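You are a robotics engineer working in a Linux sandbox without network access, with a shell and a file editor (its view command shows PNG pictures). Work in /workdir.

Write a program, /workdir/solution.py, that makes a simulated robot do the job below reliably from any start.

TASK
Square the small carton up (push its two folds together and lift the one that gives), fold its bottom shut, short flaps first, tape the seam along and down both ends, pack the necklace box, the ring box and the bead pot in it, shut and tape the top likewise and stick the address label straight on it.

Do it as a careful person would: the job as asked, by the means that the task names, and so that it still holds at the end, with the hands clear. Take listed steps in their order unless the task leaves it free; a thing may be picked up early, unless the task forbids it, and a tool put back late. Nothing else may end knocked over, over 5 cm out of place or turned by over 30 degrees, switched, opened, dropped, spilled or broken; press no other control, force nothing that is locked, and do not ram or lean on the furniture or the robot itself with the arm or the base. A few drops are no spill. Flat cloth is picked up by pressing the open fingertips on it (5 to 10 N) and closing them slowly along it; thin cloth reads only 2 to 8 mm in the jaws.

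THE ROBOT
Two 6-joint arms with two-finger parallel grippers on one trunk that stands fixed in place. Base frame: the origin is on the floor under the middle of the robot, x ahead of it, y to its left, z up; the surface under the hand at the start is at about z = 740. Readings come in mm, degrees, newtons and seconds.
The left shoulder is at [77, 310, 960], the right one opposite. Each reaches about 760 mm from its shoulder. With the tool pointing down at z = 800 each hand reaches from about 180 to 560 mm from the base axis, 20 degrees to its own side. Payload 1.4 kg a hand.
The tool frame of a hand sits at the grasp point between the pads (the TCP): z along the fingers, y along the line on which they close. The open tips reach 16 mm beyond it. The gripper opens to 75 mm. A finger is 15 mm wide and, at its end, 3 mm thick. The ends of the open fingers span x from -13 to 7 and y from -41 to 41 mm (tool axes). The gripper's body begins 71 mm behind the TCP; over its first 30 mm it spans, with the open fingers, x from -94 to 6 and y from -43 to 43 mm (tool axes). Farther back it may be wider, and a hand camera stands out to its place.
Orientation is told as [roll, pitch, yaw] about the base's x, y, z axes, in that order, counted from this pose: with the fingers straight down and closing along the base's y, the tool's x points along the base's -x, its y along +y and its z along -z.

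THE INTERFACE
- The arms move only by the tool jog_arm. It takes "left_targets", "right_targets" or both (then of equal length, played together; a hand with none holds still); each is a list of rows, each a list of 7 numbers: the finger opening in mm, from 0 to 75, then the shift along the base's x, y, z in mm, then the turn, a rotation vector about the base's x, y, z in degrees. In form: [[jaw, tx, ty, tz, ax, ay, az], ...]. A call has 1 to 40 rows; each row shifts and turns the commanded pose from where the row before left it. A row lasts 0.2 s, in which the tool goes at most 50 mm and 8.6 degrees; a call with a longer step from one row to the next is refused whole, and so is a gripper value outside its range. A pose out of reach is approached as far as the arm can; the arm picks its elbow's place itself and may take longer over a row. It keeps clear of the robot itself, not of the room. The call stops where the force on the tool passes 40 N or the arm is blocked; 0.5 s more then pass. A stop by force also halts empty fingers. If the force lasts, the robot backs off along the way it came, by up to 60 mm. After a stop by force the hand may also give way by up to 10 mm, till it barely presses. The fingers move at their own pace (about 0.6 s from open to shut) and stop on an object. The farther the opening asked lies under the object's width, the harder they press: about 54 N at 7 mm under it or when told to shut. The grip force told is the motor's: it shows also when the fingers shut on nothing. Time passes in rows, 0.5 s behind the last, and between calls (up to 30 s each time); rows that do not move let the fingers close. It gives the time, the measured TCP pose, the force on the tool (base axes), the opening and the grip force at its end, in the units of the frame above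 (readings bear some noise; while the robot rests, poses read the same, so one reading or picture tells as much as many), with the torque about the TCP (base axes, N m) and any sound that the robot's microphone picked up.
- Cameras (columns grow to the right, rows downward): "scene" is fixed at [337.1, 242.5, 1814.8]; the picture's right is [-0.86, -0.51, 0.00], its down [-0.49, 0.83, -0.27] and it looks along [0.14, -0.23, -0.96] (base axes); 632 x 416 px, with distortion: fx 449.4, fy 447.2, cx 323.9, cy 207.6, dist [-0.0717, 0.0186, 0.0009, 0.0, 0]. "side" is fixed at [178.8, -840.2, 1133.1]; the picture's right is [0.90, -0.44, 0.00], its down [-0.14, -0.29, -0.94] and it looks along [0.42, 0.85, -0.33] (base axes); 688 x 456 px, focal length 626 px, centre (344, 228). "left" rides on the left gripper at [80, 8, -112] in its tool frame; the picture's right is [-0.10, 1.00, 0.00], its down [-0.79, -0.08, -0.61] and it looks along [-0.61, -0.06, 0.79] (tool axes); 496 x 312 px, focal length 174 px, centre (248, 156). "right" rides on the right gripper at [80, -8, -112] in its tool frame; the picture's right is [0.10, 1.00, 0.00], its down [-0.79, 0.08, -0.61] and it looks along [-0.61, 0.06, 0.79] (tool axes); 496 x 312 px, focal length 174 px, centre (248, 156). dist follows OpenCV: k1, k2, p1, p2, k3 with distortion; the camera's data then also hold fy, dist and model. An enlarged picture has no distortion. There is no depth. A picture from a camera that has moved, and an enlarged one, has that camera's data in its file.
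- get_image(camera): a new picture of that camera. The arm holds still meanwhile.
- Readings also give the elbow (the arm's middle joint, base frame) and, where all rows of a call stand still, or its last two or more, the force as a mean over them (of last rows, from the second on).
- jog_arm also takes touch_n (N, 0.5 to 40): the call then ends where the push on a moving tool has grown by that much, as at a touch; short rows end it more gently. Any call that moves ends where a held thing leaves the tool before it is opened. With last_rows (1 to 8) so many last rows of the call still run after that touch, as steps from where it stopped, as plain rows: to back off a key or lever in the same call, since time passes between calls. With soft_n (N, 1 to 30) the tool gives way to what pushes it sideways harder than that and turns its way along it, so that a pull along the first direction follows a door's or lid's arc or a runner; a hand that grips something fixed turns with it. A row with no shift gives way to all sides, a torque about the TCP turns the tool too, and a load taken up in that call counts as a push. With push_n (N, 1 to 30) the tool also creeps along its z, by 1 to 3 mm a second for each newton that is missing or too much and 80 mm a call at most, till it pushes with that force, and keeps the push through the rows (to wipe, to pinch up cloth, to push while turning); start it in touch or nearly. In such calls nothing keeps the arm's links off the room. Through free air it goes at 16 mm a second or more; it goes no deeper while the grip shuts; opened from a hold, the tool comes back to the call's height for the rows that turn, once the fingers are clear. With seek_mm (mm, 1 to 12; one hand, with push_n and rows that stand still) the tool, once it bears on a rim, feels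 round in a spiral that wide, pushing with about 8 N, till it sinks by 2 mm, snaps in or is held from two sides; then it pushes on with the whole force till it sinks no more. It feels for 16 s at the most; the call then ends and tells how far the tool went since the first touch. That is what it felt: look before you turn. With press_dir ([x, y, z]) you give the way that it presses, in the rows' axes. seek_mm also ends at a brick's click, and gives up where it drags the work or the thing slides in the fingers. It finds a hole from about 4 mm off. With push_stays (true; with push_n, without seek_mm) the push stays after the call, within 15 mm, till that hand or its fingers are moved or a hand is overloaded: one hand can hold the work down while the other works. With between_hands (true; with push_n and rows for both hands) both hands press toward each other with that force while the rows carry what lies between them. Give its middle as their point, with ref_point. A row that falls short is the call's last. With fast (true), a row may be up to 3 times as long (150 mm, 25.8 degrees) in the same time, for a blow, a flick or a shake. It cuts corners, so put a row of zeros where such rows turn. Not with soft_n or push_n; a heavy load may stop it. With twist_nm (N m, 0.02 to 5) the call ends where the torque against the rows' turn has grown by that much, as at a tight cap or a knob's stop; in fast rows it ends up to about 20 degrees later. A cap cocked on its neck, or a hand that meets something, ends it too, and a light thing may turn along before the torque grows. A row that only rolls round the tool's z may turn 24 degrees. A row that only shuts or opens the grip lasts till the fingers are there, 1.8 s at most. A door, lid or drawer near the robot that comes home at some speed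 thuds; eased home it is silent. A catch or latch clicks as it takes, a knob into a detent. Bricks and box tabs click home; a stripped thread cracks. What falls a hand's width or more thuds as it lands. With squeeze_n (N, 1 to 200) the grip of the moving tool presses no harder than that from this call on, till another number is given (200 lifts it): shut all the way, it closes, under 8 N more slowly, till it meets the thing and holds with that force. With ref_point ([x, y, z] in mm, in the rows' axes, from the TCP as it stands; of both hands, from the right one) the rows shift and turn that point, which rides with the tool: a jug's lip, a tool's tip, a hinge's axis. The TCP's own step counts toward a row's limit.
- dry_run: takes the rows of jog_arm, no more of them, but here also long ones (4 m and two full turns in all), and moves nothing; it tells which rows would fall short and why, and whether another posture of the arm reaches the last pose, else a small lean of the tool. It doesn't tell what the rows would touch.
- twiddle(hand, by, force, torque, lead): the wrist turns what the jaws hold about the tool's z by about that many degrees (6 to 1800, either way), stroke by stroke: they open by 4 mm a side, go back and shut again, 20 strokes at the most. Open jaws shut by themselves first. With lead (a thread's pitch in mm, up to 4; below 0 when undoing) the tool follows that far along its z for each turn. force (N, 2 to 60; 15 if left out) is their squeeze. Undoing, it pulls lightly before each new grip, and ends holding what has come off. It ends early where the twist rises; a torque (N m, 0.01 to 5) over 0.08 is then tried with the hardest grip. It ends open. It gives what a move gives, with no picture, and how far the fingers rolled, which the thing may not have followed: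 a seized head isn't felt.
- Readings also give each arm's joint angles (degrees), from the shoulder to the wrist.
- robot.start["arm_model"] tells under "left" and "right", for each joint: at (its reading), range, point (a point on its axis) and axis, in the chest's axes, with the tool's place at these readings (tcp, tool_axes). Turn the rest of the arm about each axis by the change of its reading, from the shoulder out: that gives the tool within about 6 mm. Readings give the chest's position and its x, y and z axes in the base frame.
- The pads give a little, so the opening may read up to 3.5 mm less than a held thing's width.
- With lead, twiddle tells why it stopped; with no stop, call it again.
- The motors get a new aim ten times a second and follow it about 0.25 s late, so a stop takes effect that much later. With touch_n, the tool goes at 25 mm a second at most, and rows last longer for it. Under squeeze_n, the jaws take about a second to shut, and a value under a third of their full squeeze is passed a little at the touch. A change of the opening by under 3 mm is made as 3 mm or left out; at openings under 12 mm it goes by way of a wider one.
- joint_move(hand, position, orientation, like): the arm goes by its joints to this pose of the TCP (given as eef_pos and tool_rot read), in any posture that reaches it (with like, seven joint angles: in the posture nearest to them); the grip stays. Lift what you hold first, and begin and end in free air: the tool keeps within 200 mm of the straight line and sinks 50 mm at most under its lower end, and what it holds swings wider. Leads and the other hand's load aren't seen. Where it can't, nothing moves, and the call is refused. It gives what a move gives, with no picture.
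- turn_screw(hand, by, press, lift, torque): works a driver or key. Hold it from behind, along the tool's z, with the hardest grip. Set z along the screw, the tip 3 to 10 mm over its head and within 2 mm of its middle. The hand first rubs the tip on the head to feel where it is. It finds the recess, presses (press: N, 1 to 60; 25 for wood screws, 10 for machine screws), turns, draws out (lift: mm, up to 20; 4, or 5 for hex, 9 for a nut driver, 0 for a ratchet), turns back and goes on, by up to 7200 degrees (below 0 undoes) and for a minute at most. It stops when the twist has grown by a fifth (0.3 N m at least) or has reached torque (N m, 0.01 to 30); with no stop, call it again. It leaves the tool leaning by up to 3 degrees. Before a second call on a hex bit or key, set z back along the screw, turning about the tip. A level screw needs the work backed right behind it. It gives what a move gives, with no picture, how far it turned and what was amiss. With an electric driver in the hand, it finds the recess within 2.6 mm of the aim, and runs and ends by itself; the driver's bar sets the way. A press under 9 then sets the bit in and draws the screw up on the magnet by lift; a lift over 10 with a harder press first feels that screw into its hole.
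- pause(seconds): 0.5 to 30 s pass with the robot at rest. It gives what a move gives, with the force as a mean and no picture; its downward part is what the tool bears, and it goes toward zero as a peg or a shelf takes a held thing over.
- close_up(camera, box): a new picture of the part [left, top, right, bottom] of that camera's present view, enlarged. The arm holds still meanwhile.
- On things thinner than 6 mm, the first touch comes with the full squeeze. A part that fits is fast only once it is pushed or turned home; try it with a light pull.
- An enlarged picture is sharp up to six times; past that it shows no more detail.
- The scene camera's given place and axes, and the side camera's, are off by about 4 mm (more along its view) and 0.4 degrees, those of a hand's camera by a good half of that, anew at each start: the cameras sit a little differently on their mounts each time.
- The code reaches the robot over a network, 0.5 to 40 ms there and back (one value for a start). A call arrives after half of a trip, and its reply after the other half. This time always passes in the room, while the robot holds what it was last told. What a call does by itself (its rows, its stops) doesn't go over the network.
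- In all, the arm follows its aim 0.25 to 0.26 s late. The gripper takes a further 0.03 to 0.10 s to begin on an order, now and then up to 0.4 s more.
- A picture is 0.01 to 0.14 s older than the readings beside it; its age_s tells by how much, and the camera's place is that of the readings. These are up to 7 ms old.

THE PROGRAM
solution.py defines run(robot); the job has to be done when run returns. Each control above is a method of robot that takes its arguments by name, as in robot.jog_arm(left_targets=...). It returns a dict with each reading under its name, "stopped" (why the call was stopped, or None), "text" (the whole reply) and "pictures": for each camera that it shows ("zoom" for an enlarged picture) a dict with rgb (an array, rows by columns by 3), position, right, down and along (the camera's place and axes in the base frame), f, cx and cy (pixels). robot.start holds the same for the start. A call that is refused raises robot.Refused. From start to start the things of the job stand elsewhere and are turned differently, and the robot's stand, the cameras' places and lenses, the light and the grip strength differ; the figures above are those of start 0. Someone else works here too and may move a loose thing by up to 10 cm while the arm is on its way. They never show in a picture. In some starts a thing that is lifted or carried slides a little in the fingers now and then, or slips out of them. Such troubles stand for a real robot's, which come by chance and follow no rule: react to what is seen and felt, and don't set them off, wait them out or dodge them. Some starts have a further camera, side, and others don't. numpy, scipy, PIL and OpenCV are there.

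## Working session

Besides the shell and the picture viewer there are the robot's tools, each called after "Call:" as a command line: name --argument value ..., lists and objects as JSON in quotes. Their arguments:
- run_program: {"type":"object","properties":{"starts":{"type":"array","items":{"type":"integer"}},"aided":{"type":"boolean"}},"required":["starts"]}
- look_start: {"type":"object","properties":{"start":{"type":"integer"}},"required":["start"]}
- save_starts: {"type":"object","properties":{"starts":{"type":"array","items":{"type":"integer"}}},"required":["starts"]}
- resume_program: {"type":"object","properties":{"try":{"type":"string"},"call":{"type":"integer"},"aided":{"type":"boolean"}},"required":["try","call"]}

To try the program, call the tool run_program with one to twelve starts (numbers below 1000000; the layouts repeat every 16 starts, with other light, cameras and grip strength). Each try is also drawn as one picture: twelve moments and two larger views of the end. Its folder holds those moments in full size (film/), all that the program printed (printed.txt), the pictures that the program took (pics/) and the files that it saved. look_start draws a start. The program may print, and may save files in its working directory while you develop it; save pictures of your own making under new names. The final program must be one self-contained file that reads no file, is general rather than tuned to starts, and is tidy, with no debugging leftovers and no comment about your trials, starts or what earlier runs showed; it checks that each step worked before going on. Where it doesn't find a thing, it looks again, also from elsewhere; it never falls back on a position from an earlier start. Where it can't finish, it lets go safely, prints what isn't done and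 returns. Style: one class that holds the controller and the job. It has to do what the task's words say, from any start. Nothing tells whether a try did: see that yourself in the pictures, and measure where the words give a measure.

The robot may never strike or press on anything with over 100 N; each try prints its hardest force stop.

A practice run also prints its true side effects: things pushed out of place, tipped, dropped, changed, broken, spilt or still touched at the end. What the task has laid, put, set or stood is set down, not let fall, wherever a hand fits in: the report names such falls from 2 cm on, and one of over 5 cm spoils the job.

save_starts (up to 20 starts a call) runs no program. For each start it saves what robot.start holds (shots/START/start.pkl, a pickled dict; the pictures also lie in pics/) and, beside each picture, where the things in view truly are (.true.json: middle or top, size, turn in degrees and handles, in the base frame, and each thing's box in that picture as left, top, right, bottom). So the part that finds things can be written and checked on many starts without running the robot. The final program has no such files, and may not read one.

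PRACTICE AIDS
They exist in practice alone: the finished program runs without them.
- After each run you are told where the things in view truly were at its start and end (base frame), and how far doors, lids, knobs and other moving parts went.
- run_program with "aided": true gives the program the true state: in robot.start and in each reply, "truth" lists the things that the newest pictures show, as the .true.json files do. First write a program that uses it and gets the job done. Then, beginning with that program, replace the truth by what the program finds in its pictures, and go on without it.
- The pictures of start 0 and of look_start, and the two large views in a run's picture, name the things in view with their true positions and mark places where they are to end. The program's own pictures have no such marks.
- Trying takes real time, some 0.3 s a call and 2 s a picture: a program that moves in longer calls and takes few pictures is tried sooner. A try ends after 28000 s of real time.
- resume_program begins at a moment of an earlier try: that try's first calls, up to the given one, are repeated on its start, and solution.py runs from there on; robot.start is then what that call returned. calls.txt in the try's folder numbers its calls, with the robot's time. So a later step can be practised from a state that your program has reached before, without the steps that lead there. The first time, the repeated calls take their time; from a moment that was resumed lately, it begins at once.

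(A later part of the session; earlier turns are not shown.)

```bash
cd /workdir && wc -l src/*.py && cat src/00_head.py src/06_things.py
```

```text
   209 src/00_head.py
    98 src/05_sight.py
    93 src/06_things.py
   215 src/10_motion.py
   238 src/20_look.py
   106 src/30_goods.py
   144 src/40_square.py
   181 src/50_carton.py
    58 src/55_pack.py
   165 src/60_tape.py
   114 src/70_label.py
   100 src/80_job.py
   114 src/90_dev.py
  1835 total
"""Squares a carton up, shuts and tapes its bottom, packs it, shuts and tapes its top and labels it.

Units are mm, degrees and newtons, in the robot's base frame as the scene camera sees it.
"""
import re
from collections import Counter, namedtuple
from functools import partial
from itertools import product

import cv2
import numpy as np
from scipy.optimize import least_squares
from scipy.spatial.transform import Rotation

X, Y, Z = np.eye(3)
NONE = np.zeros(3)
TABLE = 740.0
DOWN = np.diag([-1.0, 1.0, -1.0])           # tool axes with the fingers straight down
TIP = np.array([0.0, 0.0, 16.0])            # the fingertips in the tool's frame
TIPS = np.array(list(product((-8, 7), (-3, 3), (16,))), float)     # their corners, when they are shut
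NIB = np.array([-8.0, -37.5, 16.0])         # the corner of an open finger that catches the flat carton's fold
LENS = np.array([80.0, 0.0, -112.0])        # a hand's camera in the tool's frame
SIDE = {"left": 1, "right": -1}
OTHER = {"left": "right", "right": "left"}

# The arms: link lengths, joint ranges and joint stiffness (N m / rad).
UPPER, FORE, LINK = 264.0, np.hypot(245, 60), 74.0
BEND = np.degrees(np.arctan2(60, 245))
HAND = np.array([44.0, 0.0, 166.3])
RANGE = np.array([[-148, 173], [-88, 118], [2, 175], [-88, 88], [2, 178], [-118, 118]], float)
STIFF = np.array([80.0, 80.0, 80.0, 10.0, 10.0, 10.0])
# How far an arm may differ from its readings: six joint zeros, its base's place and its camera's place.
SKEW_SPREAD = np.array([0.7, 0.4, 0.5, 2.5, 1.5, 3.0, 15, 12, 4, 2.5, 2.5, 2.5])

# Where a hand is wanted: TCP, tool axes, opening, and the force and the torque about the TCP that it exerts.
Way = namedtuple("Way", "p R jaw force torque")
# A block: its middle, its axes and half of its size.
Block = namedtuple("Block", "p R half")
# A picture: the camera, three colour maps (logarithms, 0 on the table top) and where the robot hides nothing.
View = namedtuple("View", "p R f centre red yellow light free")

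TRUNK = Block(np.zeros(3), np.eye(3), np.array([182.0, 600, 892]))          # what the robot keeps its hands out of
BULK = np.array([(0, 0, 16), *product((6, -94), (-43, 43), (-71, -101)), *product((-14, -74), (-30, 30), (-195,)),
                 *product((80,), (-15, 15), (-112,))], float)               # the hand's outermost points


class Trouble(Exception):
    """A step has failed."""


# -------------------------------------------------------------------- geometry

def vec(*values):
    return np.array(values, float)


def norm(v):
    return np.linalg.norm(v, axis=-1)


def unit(v):
    return v / norm(v)


def sin(degrees):
    return np.sin(np.radians(degrees))


def cos(degrees):
    return np.cos(np.radians(degrees))


def heading(v):
    return np.degrees(np.arctan2(v[1], v[0]))


def level(degrees):
    """The level direction with this heading."""
    return vec(cos(degrees), sin(degrees), 0)


def nearest(angle, to, period=360):
    return to + (angle - to + period / 2) % period - period / 2


def turn(axis, degrees=1.0):
    """The matrix of a turn about an axis, or of a rotation vector in degrees."""
    return cv2.Rodrigues(np.radians(np.asarray(axis, float) * degrees))[0]


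def turn_vector(R):
    return np.degrees(Rotation.from_matrix(R).as_rotvec())


def axes(z, x):
    """Tool axes with the fingers along z and the camera's side towards x."""
    z = unit(z)
    x = unit(x - z * (x @ z))
    return np.column_stack([x, np.cross(z, x), z])


def grid(xs, ys, zs):
    return np.array(list(product(xs, ys, zs)), float)


def grown(points, by):
    return (points[:, None] + grid(*[(-by, by)] * 3)).reshape(-1, 3)


def corners(block, grow=0.0):
    return block.p + (grid(*[(-1, 1)] * 3) * (block.half + grow)) @ block.R.T


def around(points, yaw):
    """The upright block, turned by yaw, that holds some points."""
    R = turn(Z, yaw)
    low, high = (points @ R).min(axis=0), (points @ R).max(axis=0)
    return Block(R @ (low + high) / 2, R, (high - low) / 2)


def outside(points, block):
    """How far the nearest of some points lies outside a block (below 0: inside)."""
    beyond = np.abs((points - block.p) @ block.R) - block.half
    return (norm(np.maximum(beyond, 0)) + np.minimum(beyond.max(axis=1), 0)).min()


# -------------------------------------------------------------------- the arms

def joints_for(hand, p, R):
    """The joint angles for a tool pose."""
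    side = SIDE[hand]
    wrist = p - R @ HAND - vec(60, 300 * side, 960)
    swing = heading(wrist)
    local = turn(Z, -swing) @ R
    pitch = np.degrees(np.arctan2(-local[2, 2], local[0, 2]))
    yaw = np.degrees(np.arcsin(np.clip(local[1, 2], -1, 1)))
    rest = (turn(Y, pitch) @ turn(Z, yaw)).T @ local
    roll = np.degrees(np.arctan2(rest[2, 1], rest[1, 1]))
    out, up = np.hypot(*wrist[:2]) - 20 - LINK * cos(pitch), wrist[2] + LINK * sin(pitch)
    elbow = np.degrees(np.arccos(np.clip((out ** 2 + up ** 2 - UPPER ** 2 - FORE ** 2) / (2 * UPPER * FORE), -1, 1)))
    shoulder = np.degrees(np.arctan2(out, up) - np.arctan2(FORE * sin(elbow), UPPER + FORE * cos(elbow)))
    return vec(-side * swing, shoulder, elbow + BEND, pitch - (shoulder + elbow + BEND - 90), 90 + side * yaw, -side * roll)


def chain(hand, q):
    """Points on the six joints' axes, those axes, the TCP and the tool axes at some joint angles."""
    side = SIDE[hand]
    base, R1 = vec(60, 300 * side, 960), turn(Z, -side * q[0])
    shoulder = base + R1 @ vec(20, 0, 0)
    elbow = shoulder + R1 @ turn(Y, q[1]) @ vec(0, 0, UPPER)
    R3 = R1 @ turn(Y, q[1] + q[2] - 90)
    fourth = elbow + R3 @ vec(245, 0, 60)
    R4 = R3 @ turn(Y, q[3])
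    wrist = fourth + R4 @ vec(LINK, 0, 0)
    R = R4 @ turn(Z, side * (q[4] - 90)) @ turn(X, -side * q[5]) @ turn(Y, 90)
    points = np.array([base, shoulder, elbow, fourth, wrist, wrist])
    hinges = np.array([-side * Z, R1[:, 1], R1[:, 1], R1[:, 1], side * R4[:, 2], -side * R[:, 2]])
    return points, hinges, wrist + R @ HAND, R


def leeway(hand, q):
    """About how many degrees a posture keeps from the joints' ends, a stretched elbow and the robot's trunk."""
    points, _, p, R = chain(hand, q)
    trunk = min(outside(p + BULK @ R.T, TRUNK), outside(points[3:5], TRUNK) - 22)
    return min((q - RANGE[:, 0]).min(), (RANGE[:, 1] - q).min(), (q[2] - BEND - 12) / 2, trunk / 2.5)


def spine(hand, q):
    """Points along the middle of an arm, from the shoulder into the hand."""
    points, _, p, R = chain(hand, q)
    knots = [*points[1:5], p + R @ vec(0, 0, -86)]
    return np.vstack([np.linspace(a, b, count) for a, b, count in zip(knots, knots[1:], (8, 12, 4, 5))])


def hand_parts(jaw):
    """The fingers, the gripper's body, its motor and the camera as convex parts in the tool's frame."""
    sections = ((-8, 16, 3), (-25, -5, 7), (-60, -35, 15), (-100, -52, 24), (-94, -71, 24))
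    fingers = [np.vstack([grid((7, x / 2, x), (s * jaw / 2, s * (jaw / 2 + thick)), (z,)) for x, z, thick in sections])
               for s in (1, -1)]
    return fingers + [grid(range(-94, 7, 20), (-43, -14, 14, 43), (-71, -101)), grid((-14, -74), (-30, 30), (-130, -166, -195)),
                      grid((10, 40, 68, 92), (-20, 20), (-100, -124))]


def wrist_motor(hand, p, R):
    """Points of the motor that stands out from the wrist at a tool pose."""
    wrist = p - R @ HAND
    aside = level(heading(wrist - vec(60, 300 * SIDE[hand], 0)) + 90)
    out = unit(np.cross(R[:, 2], aside))
    return wrist + grid((50, 100), (-27, 27), (-27, 27)) @ np.array([out, aside, np.cross(out, aside)])


def touch(point, R, jaw=0.0, push=NONE, at=TIP):
    """The way that brings the tool's point `at` to a point and pushes there."""
    lever = R @ at
    return Way(point - lever, R, jaw, np.asarray(push, float), np.cross(lever, push) / 1000)


def grasp_axes(side, tilt=0.0, lean=0.0):
    """Tool axes for a grip from above with the camera on a side; a tilt takes the hand away from that side."""
    R = axes(-Z, side)
    return turn(R[:, 0], lean) @ turn(R[:, 1], tilt) @ R


def between(a, b, share):
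    R = turn(turn_vector(b.R @ a.R.T), share) @ a.R
    return Way(a.p + (b.p - a.p) * share, R, b.jaw, a.force + (b.force - a.force) * share,
               a.torque + (b.torque - a.torque) * share)


# -------------------------------------------------------------------- the things
# A thing's pose begins with x, y and yaw; its shape is a list of convex parts.

def placed(parts, x, y, yaw):
    return [part @ turn(Z, yaw).T + vec(x, y, TABLE) for part in parts]


def disc(x, y, radius, heights):
    return np.array([vec(x, y, z) + radius * level(a) for a in range(0, 360, 15) for z in heights])


def rigid(*parts):
    return lambda pose: placed(parts, *pose[:3])


def panel(x0, z0, x1, z1, half):
    return np.vstack([grid((x,), (-half, half), (z - 1.7, z + 1.7)) for x, z in ((x0, z0), (x1, z1))])


def carton(pose):
    """The opened carton: the middle of its walls (x, y, yaw of the seam), its tilt about the seam, how far its walls
    are off square, and how far its flaps are folded in: the upper ones (left, right, near, far), all lower ones."""
    x, y, yaw, tilt, skewed, *upper, lower = pose
    parts = []
    for out, (half, reach, hinge), angle in zip((-X, X, -Y, Y), ((72, 101.7, 47),) * 2 + ((102, 71.7, 50.5),) * 2, upper):
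        along = np.cross(Z, out) * half
        for knots in ([(0, -hinge), (0, hinge)], *([(0, end * hinge), (70 * sin(a), end * (hinge + 70 * cos(a)))]
                                                   for end, a in ((1, angle), (-1, lower)))):
            parts.append(np.array([out * (reach - inward) + Z * z for inward, z in knots])[:, None]
                         + grid((-1, 1), (-1.7, 1.7), (-1.2, 1.2)) @ np.array([along, out, Z]))
    form = turn(X, -tilt) @ np.array([[1, -sin(skewed), 0], [0, cos(skewed), 0], [0, 0, 1]])
    parts = np.reshape(parts, (12, 16, 3)) @ form.T
    return placed(parts - Z * parts[..., 2].min(), x, y, yaw)


def ramp(values, low, high):
    return np.clip((values - low) / (high - low), 0, 1)


def table_colour(view):
    return (np.hypot(view.red, view.yellow) < 0.075) & (np.abs(view.light) < 0.45)


def card_colour(view):
    return ramp(view.yellow, 0.11, 0.18) * ramp(view.red, 0.1, 0.16) * ramp(view.red, 1.0, 0.8)


def label_colour(view):
    white = ramp(view.light, 0.1, 0.22).astype(np.float32)
    return cv2.morphologyEx(white, cv2.MORPH_CLOSE, cv2.getStructuringElement(cv2.MORPH_ELLIPSE, (7, 7)))


# For each thing: its shape, how much a pixel looks like it, and after how many degrees it looks the same again.
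# The flat carton's pose is the middle of the wall that lies on the table, heading for the fold that has to come up.
Kind = namedtuple("Kind", "shape colour period")
KINDS = {
    "tape gun": Kind(rigid(disc(41.5, 4.3, 52, (5, 53)), grid((-151, -22), (-33, -11), (17, 41))),
                     lambda view: ramp(view.red, 0.3, 0.38), 360),
    "flat carton": Kind(rigid(panel(-97.5, 1.7, 99, 1.7, 121), panel(99, 1.7, 237, 6.5, 116.5), panel(-97, 5.5, 41, 10.5, 116.5),
                              panel(41, 11, 237.5, 11, 121), panel(-100, 3, 240, 9, 50)), card_colour, 180),
    "carton": Kind(carton, card_colour, 180),
    "feeder": Kind(rigid(grid((-60, 60), (-60, 60), (0, 73))),
                   lambda view: np.maximum(ramp(view.light, -0.45, -0.65), 0.8 * label_colour(view)), 90),
    "label": Kind(rigid(grid((-45, 45), (-30, 30), (75,))), label_colour, 180),
    "necklace box": Kind(rigid(grid((-70, 70), (-22, 22), (0, 26))),
                         lambda view: ramp(view.yellow - view.red, 0.1, 0.18) * ramp(view.yellow, 0.14, 0.22), 180),
    "ring box": Kind(rigid(grid((-25, 25), (-25, 25), (0, 36))),
                     lambda view: np.maximum(ramp(view.yellow, -0.06, -0.14) * ramp(view.light, -0.2, -0.4),
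                                             ramp(view.light, -0.7, -0.9)), 90),
    "bead pot": Kind(rigid(disc(0, 0, 24, (50, 55)), disc(0, 0, 22, (2, 36))),
                     lambda view: ramp(view.red - view.yellow, 0.035, 0.065) * ramp(view.light, -0.8, -0.6), 15),
}
GUN_HEAD = grid((70, 156), (-66, 0), (0, 58))       # the gun's dark parts, which its shape leaves out
LABEL_ROOM = grid((-48, 48), (-33, 33), (45, 80))   # what the hands have to keep out of at the label on its feeder
LABEL_HEIGHT = TABLE + 75
FIXED = ("feeder", "label", "tape gun")
GOODS = {"necklace box": vec(140, 44, 26), "ring box": vec(50, 50, 36), "bead pot": vec(48, 48, 55)}
# How each of them goes into the carton: its place along and across the seam, the side of the hand's camera,
# the hand's tilt and lean, and how deep and how far off its middle it is gripped.
Stow = namedtuple("Stow", "along across side tilt lean depth offset")
STOWAGE = {"necklace box": Stow(-17, 30, -1, 8, 8, 13, 0), "ring box": Stow(39, -26, 1, 10, -5, 13, 14),
           "bead pot": Stow(-21, -26, -1, 10, -5, 14, 0)}
# The table, the part of it where the instructions stand, and the robot's stand.
ROOM = [Block(vec(1000, 0, 0), np.eye(3), vec(780, 2000, TABLE)), Block(vec(1020, -200, TABLE), np.eye(3), vec(300, 450, 280)),
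        Block(vec(0, 0, 460), np.eye(3), vec(110, 400, 480))]
# The angles at which the upper flaps (left, right, near, far) come to rest as they are folded in turn and then taped.
STAGES = np.array([(0, 0, 0, -3), (0, 73, 0, -3), (73, 73, 0, -3), (85, 85, 0, 36), (86, 86, 39, 36), (90, 90, 90, 90)], float)
# Where the carton stands to be folded and packed, to be taped and to be rolled over: x, y and the yaw of its seam.
FOLDING, TAPING, ROLLING = vec(465, -175, -54), vec(442, -104, -37), vec(432, -192, -54)
WORK = np.vstack([disc(*place[:2], share * radius, (TABLE + 8,))                  # the part of the table that this takes
                  for place, radius in ((TAPING, 175), (ROLLING, 140)) for share in (0.3, 0.55, 0.8, 1)])
```

```bash
cd /workdir && cat src/10_motion.py
```

```text
class Packer:
    def __init__(self, robot):
        self.robot = robot
        self.read = dict(robot.start)
        self.scene = robot.start["pictures"]["scene"]
        self.skew = {hand: np.zeros(12) for hand in SIDE}
        self.held = {hand: np.zeros((0, 3)) for hand in SIDE}       # points of what a hand carries, in its frame
        self.poses, self.things = {}, {}                            # what stands on the table, and blocks around it
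        self.taken = {}                                             # for a hand: what it carries, from where, and the way there
        self.gun_home = self.grip = self.pinch = None               # where the tape gun lay; how it and the label are held
        self.former = None                                          # the carton's pose before the last step
        self.surveyed, self.seams, self.packed, self.labelled = False, 0, {}, False        # how far the job has got
        self.top = None                                             # the table top's outline
        self.tints = {}                                             # the table top's colour in each camera
        self.asked, self.way = {}, {}
        for hand in SIDE:
            self.take_over(hand, min(75.0, self.read[hand + "_width"]))

    # ---------------------------------------------------------------- moving

    def call(self, name, **arguments):
        reply = getattr(self.robot, name)(**arguments)
        self.read.update(reply)
        return reply

    def reading(self, hand):
        turned = Rotation.from_euler("xyz", self.read[hand + "_tool_rot"], degrees=True).as_matrix()
        return np.array(self.read[hand + "_eef_pos"], float), turned @ DOWN

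    def place(self, hand, q):
        """Where the tool truly is when the motors read these angles."""
        p, R = chain(hand, q + self.skew[hand][:6])[2:]
        return p + self.skew[hand][6:9], R

    def joints(self, hand, way):
        """The motors' angles that truly bring the tool to a way."""
        return joints_for(hand, way.p - self.skew[hand][6:9], way.R) - self.skew[hand][:6]

    def pose(self, hand):
        return self.place(hand, joints_for(hand, *self.reading(hand)))

    def tip(self, hand, at=TIP):
        p, R = self.pose(hand)
        return p + R @ at

    def width(self, hand):
        return self.read[hand + "_width"]

    def take_over(self, hand, jaw):
        """Go on from where the hand is, as the robot does after a stop."""
        self.asked[hand] = self.reading(hand)
        self.way[hand] = Way(*self.pose(hand), jaw, NONE, NONE)

    def command(self, hand, way):
        """The pose to ask of the soft arm so that it comes to lie, and to push, as the way says."""
        q = self.joints(hand, way)
        points, hinges, p, _ = chain(hand, q)
        q = q + np.degrees((np.cross(hinges, p - points) @ way.force / 1000 + hinges @ way.torque) / STIFF)
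        wanted = chain(hand, q)[2]
        low, high = np.maximum(RANGE[:, 0] + 1.5, vec(-180, -180, BEND + 6, -180, -180, -180)), RANGE[:, 1] - 1.5
        for _ in range(3):                  # at a joint's end the others make up for the place
            if (q >= low).all() and (q <= high).all():
                break
            q = np.clip(q, low, high)
            points, hinges, p, _ = chain(hand, q)
            slopes = np.radians(np.cross(hinges, p - points)).T * ((q > low) & (q < high))
            q = q + np.linalg.solve(slopes.T @ slopes + np.diag([1.0, 1, 1, 4, 4, 4]), slopes.T @ (wanted - p))
        return chain(hand, np.clip(q, low, high))[2:]

    def move(self, left=None, right=None, speed=200.0, spin=40.0, rest=0, **options):
        """Take the hands through their ways together, on straight lines."""
        plans = {hand: [ways] if isinstance(ways, Way) else list(ways)
                 for hand, ways in (("left", left), ("right", right)) if ways is not None}
        stations = {hand: [(self.way[hand], self.asked[hand])] for hand in plans}
        for k in range(max(map(len, plans.values()))):
            legs = {hand: (stations[hand][-1][0], plans[hand][min(k, len(plans[hand]) - 1)]) for hand in plans}
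            seconds = max(max(norm(b.p - a.p) / speed, norm(turn_vector(b.R @ a.R.T)) / spin,
                              norm(self.command(hand, b)[0] - self.command(hand, a)[0]) / speed)
                          for hand, (a, b) in legs.items())
            count = max(1, int(np.ceil(seconds / 0.2 - 1e-6)))
            for step in range(1, count + 1):
                self.add_station(stations, {hand: between(*legs[hand], step / count) for hand in plans})
        for line in stations.values():
            line += line[-1:] * rest
        for first in range(0, len(next(iter(stations.values()))) - 1, 40):
            self.play({hand: line[first:first + 41] for hand, line in stations.items()}, options)

    def go(self, hand, ways, **options):
        self.move(**{hand: ways}, **options)

    def add_station(self, stations, ways):
        """Append one step for each hand, cut into as many rows as the robot's limits ask for."""
        goals = {hand: self.command(hand, way) for hand, way in ways.items()}
        starts = {hand: stations[hand][-1][1] for hand in ways}
        steps = {hand: (goals[hand][0] - starts[hand][0], turn_vector(goals[hand][1] @ starts[hand][1].T)) for hand in ways}
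        count = int(max(max(norm(shift) / 49, norm(twist) / 8.5) for shift, twist in steps.values())) + 1
        for hand, (shift, twist) in steps.items():
            p, R = starts[hand]
            stations[hand] += [(ways[hand], (p + shift * k / count, turn(twist, k / count) @ R)) for k in range(1, count + 1)]

    def play(self, stations, options):
        rows = {hand + "_targets": [[float(way.jaw), *map(float, p - p0), *map(float, turn_vector(R @ R0.T))]
                                    for (_, (p0, R0)), (way, (p, R)) in zip(line, line[1:])]
                for hand, line in stations.items()}
        reply = self.call("jog_arm", **rows, **options)
        short = re.search(r"out of reach[^\n]*?row (\d+)", reply["text"])
        for hand, line in stations.items():
            self.way[hand], self.asked[hand] = line[min(int(short.group(1)), len(line) - 1) if short else -1]
            if reply["stopped"]:
                self.take_over(hand, self.way[hand].jaw)
        if reply["stopped"] or short:
            raise Trouble(f"an arm was stopped ({reply['stopped'] or 'out of reach'})")

    def shifted(self, hand, by=NONE, **changes):
        """The hand's present way, shifted and without its push."""
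        return self.way[hand]._replace(**{"p": self.way[hand].p + by, "force": NONE, "torque": NONE, **changes})

    def settle(self, hand, way, at=TIP, within=1.5):
        """Go to a way through free air, and make up for what the joints' friction leaves over."""
        aim = way
        for _ in range(3):
            self.go(hand, aim, speed=100, rest=1)
            miss = way.p + way.R @ at - self.tip(hand, at)
            if norm(miss) < within or norm(miss) > 15:
                break
            aim = aim._replace(p=aim.p + miss)
        return aim.p - way.p

    # ---------------------------------------------------------------- finding a path

    def hand_points(self, hand, p, R, jaw):
        return np.vstack([p + np.vstack([*hand_parts(jaw), self.held[hand]]) @ R.T, wrist_motor(hand, p, R)])

    def room(self, hand, q, jaw):
        """How far a posture keeps from each obstacle, less the distance that is wanted there."""
        other, way = OTHER[hand], self.way[OTHER[hand]]
        points, theirs = self.hand_points(hand, *self.place(hand, q), jaw), self.hand_points(other, *way[:3])
        arm, their_arm = spine(hand, q), spine(other, self.joints(other, way))
        return vec(*[min(outside(points, block) - 22, outside(arm[14:], block) - 55)
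                     for block in sum(self.things.values(), ROOM)],
                   norm(arm[:, None] - their_arm).min() - 165, norm(points[:, None] - theirs).min() - 40,
                   norm(points[:, None] - their_arm).min() - 70, norm(theirs[:, None] - arm).min() - 70,
                   norm(points[:, None] - arm[:14]).min() - 70, 3 * leeway(hand, q) - 9)

    def fits(self, hand, way):
        return self.room(hand, self.joints(hand, way), way.jaw).min() > 0

    def others(self, *names):
        return [other for other in self.things if other not in names]

    def gap(self, points, names):
        """How far some points keep from the named things."""
        return min([outside(points, block) for name in names for block in self.things.get(name, ())] + [100])

    def ease(self, hand, ways, names=()):
        """The least leeway of the arm, or the least gap between the hand and the named things, in some ways."""
        return min(min(leeway(hand, self.joints(hand, way)), self.gap(self.hand_points(hand, *way[:3]), names)) for way in ways)

    def reaching(self, hand, points, R):
        """Tool axes that are tilted outwards just enough to reach all of some points with the fingertips."""
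        across = np.cross(unit((points[0] - vec(60, 300 * SIDE[hand], 0)) * vec(1, 1, 0)), Z)
        tilted = [turn(across, tilt) @ R for tilt in range(0, 46, 3)]
        return max(tilted, key=lambda R: min(self.ease(hand, [touch(point, R) for point in points]), 7))

    def travel(self, hand, goal, upright=False, speed=240):
        """Go to a way around all obstacles, turning the joints evenly; upright keeps the hand's load level."""
        start = self.way[hand]
        ends = [self.joints(hand, way) for way in (start, goal)]
        jaw = max(start.jaw, goal.jaw) if not len(self.held[hand]) else self.width(hand)
        least = [np.minimum(self.room(hand, q, jaw), 0) - 3 for q in ends]

        def postures(knots, step):
            return [q for a, b in zip(knots, knots[1:]) for q in np.linspace(a, b, int(np.abs(b - a).max() / step) + 2)[1:]]

        def clear(q):
            R = self.place(hand, q)[1]
            if upright and (R @ start.R.T)[2, 2] < cos(35):
                return False
            wanted = np.minimum(*[np.minimum(low + 0.8 * np.abs(q - end).max(), 0) for low, end in zip(least, ends)])
            return (self.room(hand, q, jaw) >= wanted).all()

        def raised(way, height):
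            inward = unit((vec(60, 300 * SIDE[hand], 0) - way.p) * vec(1, 1, 0))
            return self.joints(hand, way._replace(p=way.p + Z * height + inward * 0.4 * max(height - 80, 0)))

        random = np.random.default_rng(0)
        routes = [[]] + [[raised(start, a), raised(goal, b)] for a, b in product((0, 50, 110, 160, 210), repeat=2)]
        routes += [[(ends[0] + ends[1]) / 2 + random.normal(size=6) * vec(15, 25, 25, 30, 25, 10) * (1 + k / 400)] for k in range(600)]
        routes += [[end + random.normal(size=6) * vec(15, 20, 20, 25, 20, 10) for end in ends] for _ in range(900)]
        routes = [[ends[0], *route, ends[1]] for route in routes]
        for knots in sorted(routes, key=lambda knots: norm(np.diff(knots, axis=0) * vec(2, 2, 2, 1, 1, 0.5)).sum()):
            if all(map(clear, knots[1:-1])) and all(map(clear, postures(knots, 15))) and all(map(clear, postures(knots, 3))):
                path = [self.place(hand, q) for q in postures(knots, 8)]
                ways = [between(start, goal, (k + 1) / len(path))._replace(p=p, R=R) for k, (p, R) in enumerate(path)]
                return self.go(hand, ways[:-1] + [goal], speed=speed, spin=42)
        raise Trouble(f"no free path for the {hand} arm")

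    def approach(self, left, right):
        """Bring both hands to their ways, one after the other."""
        goals = {"left": left, "right": right}
        first = max(SIDE, key=lambda hand: self.room(hand, self.joints(hand, goals[hand]), goals[hand].jaw)[-6:-2].min())
        if self.room(first, self.joints(first, goals[first]), goals[first].jaw)[-6:-2].min() < -20:
            self.park(OTHER[first])
        for hand in (first, OTHER[first]):
            self.travel(hand, goals[hand])
        self.confirm()

    def park(self, *hands):
        """Take hands out of the work's and the scene camera's way."""
        for hand in hands:
            side = SIDE[hand]
            way = touch(vec(230, 540 * side, 990), turn(Z, 50 * side) @ turn(Y, -20) @ DOWN, 0 if len(self.held[hand]) else 75)
            if norm(way.p - self.way[hand].p) > 10:
                self.travel(hand, way)
```

```bash
cd /workdir && cat src/50_carton.py src/80_job.py
```

```text
    # ---------------------------------------------------------------- handling the opened carton

    def frame(self):
        """The point on the table under the carton's middle, the seam's direction, and the direction across it."""
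        x, y, yaw = self.poses["carton"][:3]
        return vec(x, y, TABLE), level(yaw), level(yaw + 90)

    def expect(self, **changes):
        """Note what a step should have changed on the carton."""
        names = ("x", "y", "yaw", "tilt", "skewed", "left", "right", "near", "far", "lower")
        self.know("carton", [changes.get(name, value) for name, value in zip(names, self.poses["carton"])])

    def stage(self):
        """How far the standing carton's upper end is shut."""
        return int(norm(STAGES - self.poses["carton"][5:9]).argmin())

    def reach_stage(self, stage):
        self.expect(skewed=0, **dict(zip(("left", "right", "near", "far"), STAGES[stage])))

    def measure(self):
        """Measure the carton with the scene camera; of the states that it may be in, take the one that fits best."""
        expected, stage = self.poses["carton"], self.stage()
        view = self.overview(vec(*expected[:2], TABLE + 100), 700)

        def match(guess, within=170):
            spread = (12, 12, 5, 0, 2 if self.seams or guess[6] > 45 else 8, 0, 0, 0, 0, 0)
            return self.locate("carton", [view], guess, within, spread, turns=30, but=("flat carton",))

        pose, misfit = match(expected)
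        shut = 90 * bool(self.seams)
        others = []
        if not expected[3] and stage < 5:
            others += [match((*pose[:5], *STAGES[k], pose[9]), 0) for k in (stage - 1, stage + 1) if 0 <= k < 5]
        if self.former is not None and np.abs(self.former - expected)[[3, 9]].max() > 45:
            others += [match(self.former)]
        if misfit > 0.2:
            others += [match((*expected[:3], 90, 0, *[shut] * 4, 0)), match((*expected[:3], 0, 0, 0, 0, 0, 0, shut))]
        for other, worse in others:
            if worse < misfit - 0.015:
                log('   other', other, round(worse, 3), 'against', pose, round(misfit, 3))
                pose, misfit = other, worse
        if "flat carton" in self.poses:
            flat, worse = self.locate("flat carton", [view], self.poses["flat carton"], 130, turns=30, but=("carton",))
            self.know("flat carton", flat if worse < misfit else None)
            if worse < misfit:
                return self.know("carton", None)
        self.misfit = misfit
        if misfit > 0.3:
            raise Trouble("the carton isn't seen in any state that it should be in")
        self.know("carton", pose)

    def stand(self):
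        """Pinch a long flap and stand the carton at its place; one that lies on its side is tipped on to its far end."""
        x, y, yaw, tilt, skewed = self.poses["carton"][:5]
        goal, lower = FOLDING, 90 * bool(self.seams)
        skews = (skewed, 0) if self.seams else (-skewed if tilt else skewed, -18)        # a standing carton springs back further

        def pinch(slant, share=0.0, jaw=0.0, back=0.0, up=0.0):
            angle, skew = 90 - tilt * (1 - share), np.interp(share, (0, 1), skews)
            *place, course = vec(x, y, yaw) + (goal - (x, y, yaw)) * share
            seam, across = level(course), level(course + 90)
            middle = vec(*place, TABLE + up + 73 * cos(angle) + (52 + 70 * cos(lower)) * sin(angle))
            flap = -across * (102 + back) + Z * (72 * cos(skew) + 0.1 * back) - seam * (30 + 72 * sin(skew))
            R = turn(-seam, angle + slant * (1 - share)) @ axes(cos(60) * across + sin(60) * seam, across)
            return touch(middle + turn(-seam, angle) @ flap, R, jaw, at=vec(0, 0, 12))

        slants = range(15, 37, 3) if tilt else (0, -8, 8)
        pinch = partial(pinch, max(slants, key=lambda slant: min(self.ease("left", [pinch(slant), pinch(slant, back=50)]), 7)))
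        self.travel("left", pinch(0, 50, 50))
        self.confirm()
        self.go("left", pinch(0, 50), speed=100, rest=1)
        self.go("left", pinch(0), rest=4)
        if self.width("left") < 1:
            raise Trouble("the flap wasn't caught")
        self.go("left", [pinch(share, up=np.interp(share, (0, 0.2, 1), (10, 25, 20))) for share in np.linspace(0, 1, 7)], speed=120)
        self.go("left", pinch(1)._replace(force=-2 * Z), speed=30, rest=2)
        self.expect(x=goal[0], y=goal[1], yaw=goal[2], tilt=0, skewed=skews[1], left=0, right=0, near=0, far=-3, lower=lower)
        self.go("left", pinch(1, 50), rest=2)
        self.go("left", pinch(1, 50, 70))

    def rim(self):
        """The middle of the carton's upper face, once that is shut."""
        return self.frame()[0] + Z * (106.5 + 69 * cos(self.poses["carton"][-1]))

    def fold_short(self, hand):
        """Fold the short flap on a hand's side in, so far that it stays there; the other hand backs the opposite wall."""
        middle, seam, across = self.rim() - Z * 7, *self.frame()[1:]
        other, inward = OTHER[hand], seam * SIDE[hand]
        hinge = (seam * 101.7 + across * 14) * SIDE[hand]
        tools = {"left": axes(turn(seam, 20) @ (seam * sin(30) - Z * cos(30)), -across),
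                 "right": axes(turn(seam, 32) @ (-seam * sin(3) - Z * cos(3)), -across)}

        def ways(angle, force=0.0, gap=0.0, up=0.0):
            along, onto = inward * sin(angle) + Z * cos(angle), inward * cos(angle) - Z * sin(angle)
            level_force = force * max(cos(angle), 0)
            fold = touch(middle - hinge + along * (59 if force else 55) - onto * 3 + Z * up, tools[hand], 36,
                         onto * force - Z * 0.3 * level_force, vec(0, -18 * np.sign(tools[hand][:, 1] @ inward), 16))
            back = touch(middle + hinge + inward * (5 + gap) + Z * (1.3 * up - 14), tools[other], 0, -inward * level_force)
            return (fold, back) if hand == "left" else (back, fold)

        self.approach(*ways(-15, gap=18, up=60))
        self.move(*ways(-15, gap=18), speed=100, rest=1)
        steps = ((0, 1), (10, 3.5), (20, 5.5), (30, 6), (45, 6), (60, 6), (75, 6), (90, 6), (105, 5), (118, 5), (128, 6))
        self.move(*zip(*[ways(*step) for step in steps]), speed=40, rest=1)
        self.move(*zip(*[ways(angle, gap=12) for angle in (120, 100, 80, 60, 40)], ways(30, gap=12, up=50)), speed=80)
        self.reach_stage(1 if hand == "right" else 2)

    def fold_long(self, side):
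        """Pinch the far (1) or the near (-1) long flap and fold it; the right hand keeps the short ones under the first."""
        middle, seam, across = self.rim(), *self.frame()[1:]

        def hold(up, aside=12):
            return touch(middle - across * aside + Z * up, axes(turn(seam, 33) @ -Z, -across), 75)

        def pinch(angle, jaw=0.0, down=0.0, twist=0.0, back=0.0):
            T, forward = turn(seam, side * angle), -Z * cos(72) + seam * sin(72)
            point = middle - Z * 3.5 + side * across * 70 - seam * 82 + T @ (Z * 54 + side * across * 2 - forward * back)
            way = touch(point, T @ axes(forward, -Z), jaw, -Z * down, at=vec(0, 0, 12))
            return way._replace(torque=way.torque + side * seam * twist)

        self.approach(pinch(0, 45, back=60), hold(110) if side == 1 else self.way["right"])
        self.move(pinch(0, 45), hold(-10) if side == 1 else None, speed=100, rest=1)
        self.go("left", pinch(0), rest=3)
        if self.width("left") < 1:
            raise Trouble("the flap wasn't caught")
        self.go("left", [pinch(angle, 0, 7, twist) for angle, twist in ((0, 0), (15, 0.3), (30, 0.15), (45, 0))], speed=60, spin=30)
        if side == 1:
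            self.go("right", hold(110, 30))
            self.park("right")
        self.go("left", [pinch(angle, 0, 5) for angle in (60, 84)], speed=60, spin=30, rest=2)
        self.go("left", [pinch(60, 0, 3), pinch(42)])
        self.go("left", pinch(42, 34), rest=1)
        self.go("left", pinch(42, 34, back=45))
        self.reach_stage(3 if side == 1 else 4)

    def carry(self, path, force):
        """Press two fingertips on the carton's ends and take the axle between them through some points, each with a yaw."""
        body = np.vstack(hand_parts(0)) - TIP
        body = body[body[:, 2] < 0] / norm(body[body[:, 2] < 0])[:, None]

        def way(hand, R, point, yaw, gap=0.0, force=0.0):
            inward, R = level(yaw) * SIDE[hand], turn(Z, yaw) @ R
            return touch(point - inward * (103.5 + gap), R, 0, inward * force, max(TIPS, key=lambda at: inward @ R @ at))

        def tool(hand):
            def slope(R):           # by how many degrees the hand keeps off the wall
                return -np.degrees((SIDE[hand] * body @ R[0]).max())

            def merit(R):
                ways = [way(hand, R, *path[k], 20) for k in (0, len(path) // 2, -1)]
                low = min(self.hand_points(hand, *way[:3])[:, 2].min() for way in ways) - TABLE
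                return min(self.ease(hand, ways, self.others("carton")), low - 8, slope(R))

            options = [axes(level(90 - 90 * SIDE[hand] + swing) * cos(pitch) - Z * sin(pitch), Z) @ turn(Z, roll)
                       for swing, pitch, roll in product(range(-60, 31, 6), (15, 25, 35, 45), range(0, 360, 15))]
            return max((R for R in options if slope(R) > 4), key=merit)

        tools = {hand: tool(hand) for hand in SIDE}

        def ways(*where):
            return [way(hand, R, *where) for hand, R in tools.items()]

        self.approach(*ways(*path[0], 22))
        self.move(*ways(*path[0], 8), speed=80)
        self.move(*ways(*path[0], 0, force), speed=30, rest=1)
        self.move(*zip(*[ways(*step, 0, force) for step in path]), speed=50, rest=1)
        self.move(*zip(ways(*path[-1]), ways(*path[-1], 22)), speed=70)

    def slide(self, goal):
        """Slide the standing carton to a place."""
        height = self.rim()[2] - 55
        self.carry([(vec(x, y, height) - 25 * level(yaw + 90), yaw) for x, y, yaw in np.linspace(self.poses["carton"][:3], goal, 5)], 5)
        self.expect(x=goal[0], y=goal[1], yaw=goal[2])

    def roll_over(self):
        """Lift the carton, which stands on its open flaps, by an axle near its front, and let it swing down on its back."""
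        middle, _, across = self.frame()
        yaw = self.poses["carton"][2]
        path = ((-43, 118), (-43, 140), (-43, 160), (-20, 162), (5, 157), (30, 147), (50, 134), (63, 120), (65, 113))
        self.carry([(middle + across * forward + Z * up, yaw) for forward, up in path], 8)
        self.know("carton", (*(middle + across * 70)[:2], yaw, 90, 0, 90, 90, 90, 90, 0))

    # ---------------------------------------------------------------- the job

    def stands_at(self, place):
        off = self.poses["carton"][:3] - place
        return norm(off[:2]) < (20 if place is FOLDING else 13) and abs(off[2]) < (8 if place is FOLDING else 5)

    def next_step(self):
        """What the state of the work asks for next, and the method that does it; None when all is done."""
        if not self.surveyed:
            return "find all things", self.survey
        if "carton" not in self.poses:
            return "square the carton up", self.square_up
        (tilt, skewed, lower), stage = self.poses["carton"][[3, 4, 9]].round(), self.stage()
        end = "top" if self.seams else "bottom"
        waiting = [name for name in GOODS if name not in self.packed]
        if not lower and self.in_the_way(WORK):
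            return "put the goods aside", partial(self.clear_away, WORK)
        if tilt and skewed > 28:
            return "square the carton up", self.reopen
        if tilt or not (self.seams or stage or self.stands_at(FOLDING)):
            return f"stand the carton with its {end} up", self.stand
        if self.seams == 2:
            off = self.poses["tape gun"] - self.gun_home
            if not self.labelled:
                return "stick the label on", self.stick_label
            if norm(off[:2]) > 35 or abs(off[2]) > 22:
                return "put the tape gun back", partial(self.turn_gun, lambda _: self.gun_home)
            return None
        if self.seams and not lower:
            place, what, action = ROLLING, "roll the carton over", self.roll_over
        elif self.seams and waiting:
            place, what, action = FOLDING, f"pack the {waiting[0]}", partial(self.pack, waiting[0])
        elif stage < 2:
            hand = ("right", "left")[stage]
            place, what, action = FOLDING, f"fold the {end}'s {hand} flap", partial(self.fold_short, hand)
        elif stage < 4:
            place, what, action = FOLDING, f"fold the {end}'s {('far', 'near')[stage - 2]} flap", partial(self.fold_long, 5 - 2 * stage)
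        else:
            place, what, action = TAPING, f"tape the {end}", self.tape
        return (what, action) if self.stands_at(place) else (f"slide the carton to where it can {what}", partial(self.slide, place))

    def review(self):
        """Park the hands and look where the loose things are now."""
        self.park(*sorted(SIDE, key=lambda hand: -self.way[hand].p[2]))
        if "carton" in self.poses:
            self.measure()
        view = self.overview()
        for name in (*GOODS, "tape gun"):
            for within in (0, 150) if name in self.poses else ():
                pose, misfit = self.locate(name, [view], self.poses[name], within, turns=None if name in GOODS else 45)
                if misfit < 0.35:
                    if norm((pose - self.poses[name])[:2]) > 8:
                        self.know(name, pose); log('moved', name, pose, misfit)
                    break

    def back_off(self):
        """After a failure: draw the hands back from what they touch, and put down what they still carry."""
        for hand in SIDE:
            if hand in self.taken and self.width(hand) < 12:
                name, pose, _ = self.taken[hand]
                self.let_go(hand, 40)
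                if name == "tape gun":
                    self.know(name, pose)
            elif not len(self.held[hand]):
                self.let_go(hand, max(self.way[hand].jaw, 20))
            for step in [-self.way[hand].R[:, 2] * 50] * (hand not in self.taken) + [Z * 30] * 7:
                way = self.shifted(hand, step)
                if self.gap(self.hand_points(hand, *self.way[hand][:3]), self.things) < 15 and self.ease(hand, [way]) > 2:
                    self.go(hand, way, speed=80)
        for hand, (name, pose, way) in list(self.taken.items()):
            if name == "tape gun":
                self.lay_gun(pose)
            else:
                self.set_down(hand, name, pose, way)

    def attempt(self, action):
        """Do something; gives whether it went without trouble."""
        try:
            action()
            return True
        except (Trouble, self.robot.Refused) as trouble:
            print(f"trouble: {trouble}")
            return False

    def work(self):
        """Do step after step and look at the result of each; one that fails is begun anew, up to three times."""
        tries = Counter()
        while step := self.next_step():
            what, action = step
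            tries[what] += 1
            if tries[what] > 4:
                break
            self.former = self.poses.get("carton")
            if not self.attempt(action):
                self.attempt(self.back_off)
            if self.surveyed and not (self.attempt(self.review) or self.attempt(self.review)):
                break
        self.attempt(partial(self.park, *SIDE))
        print(f"Not done: {what}, and all that follows it." if step else "The carton is packed, taped and labelled.")
```

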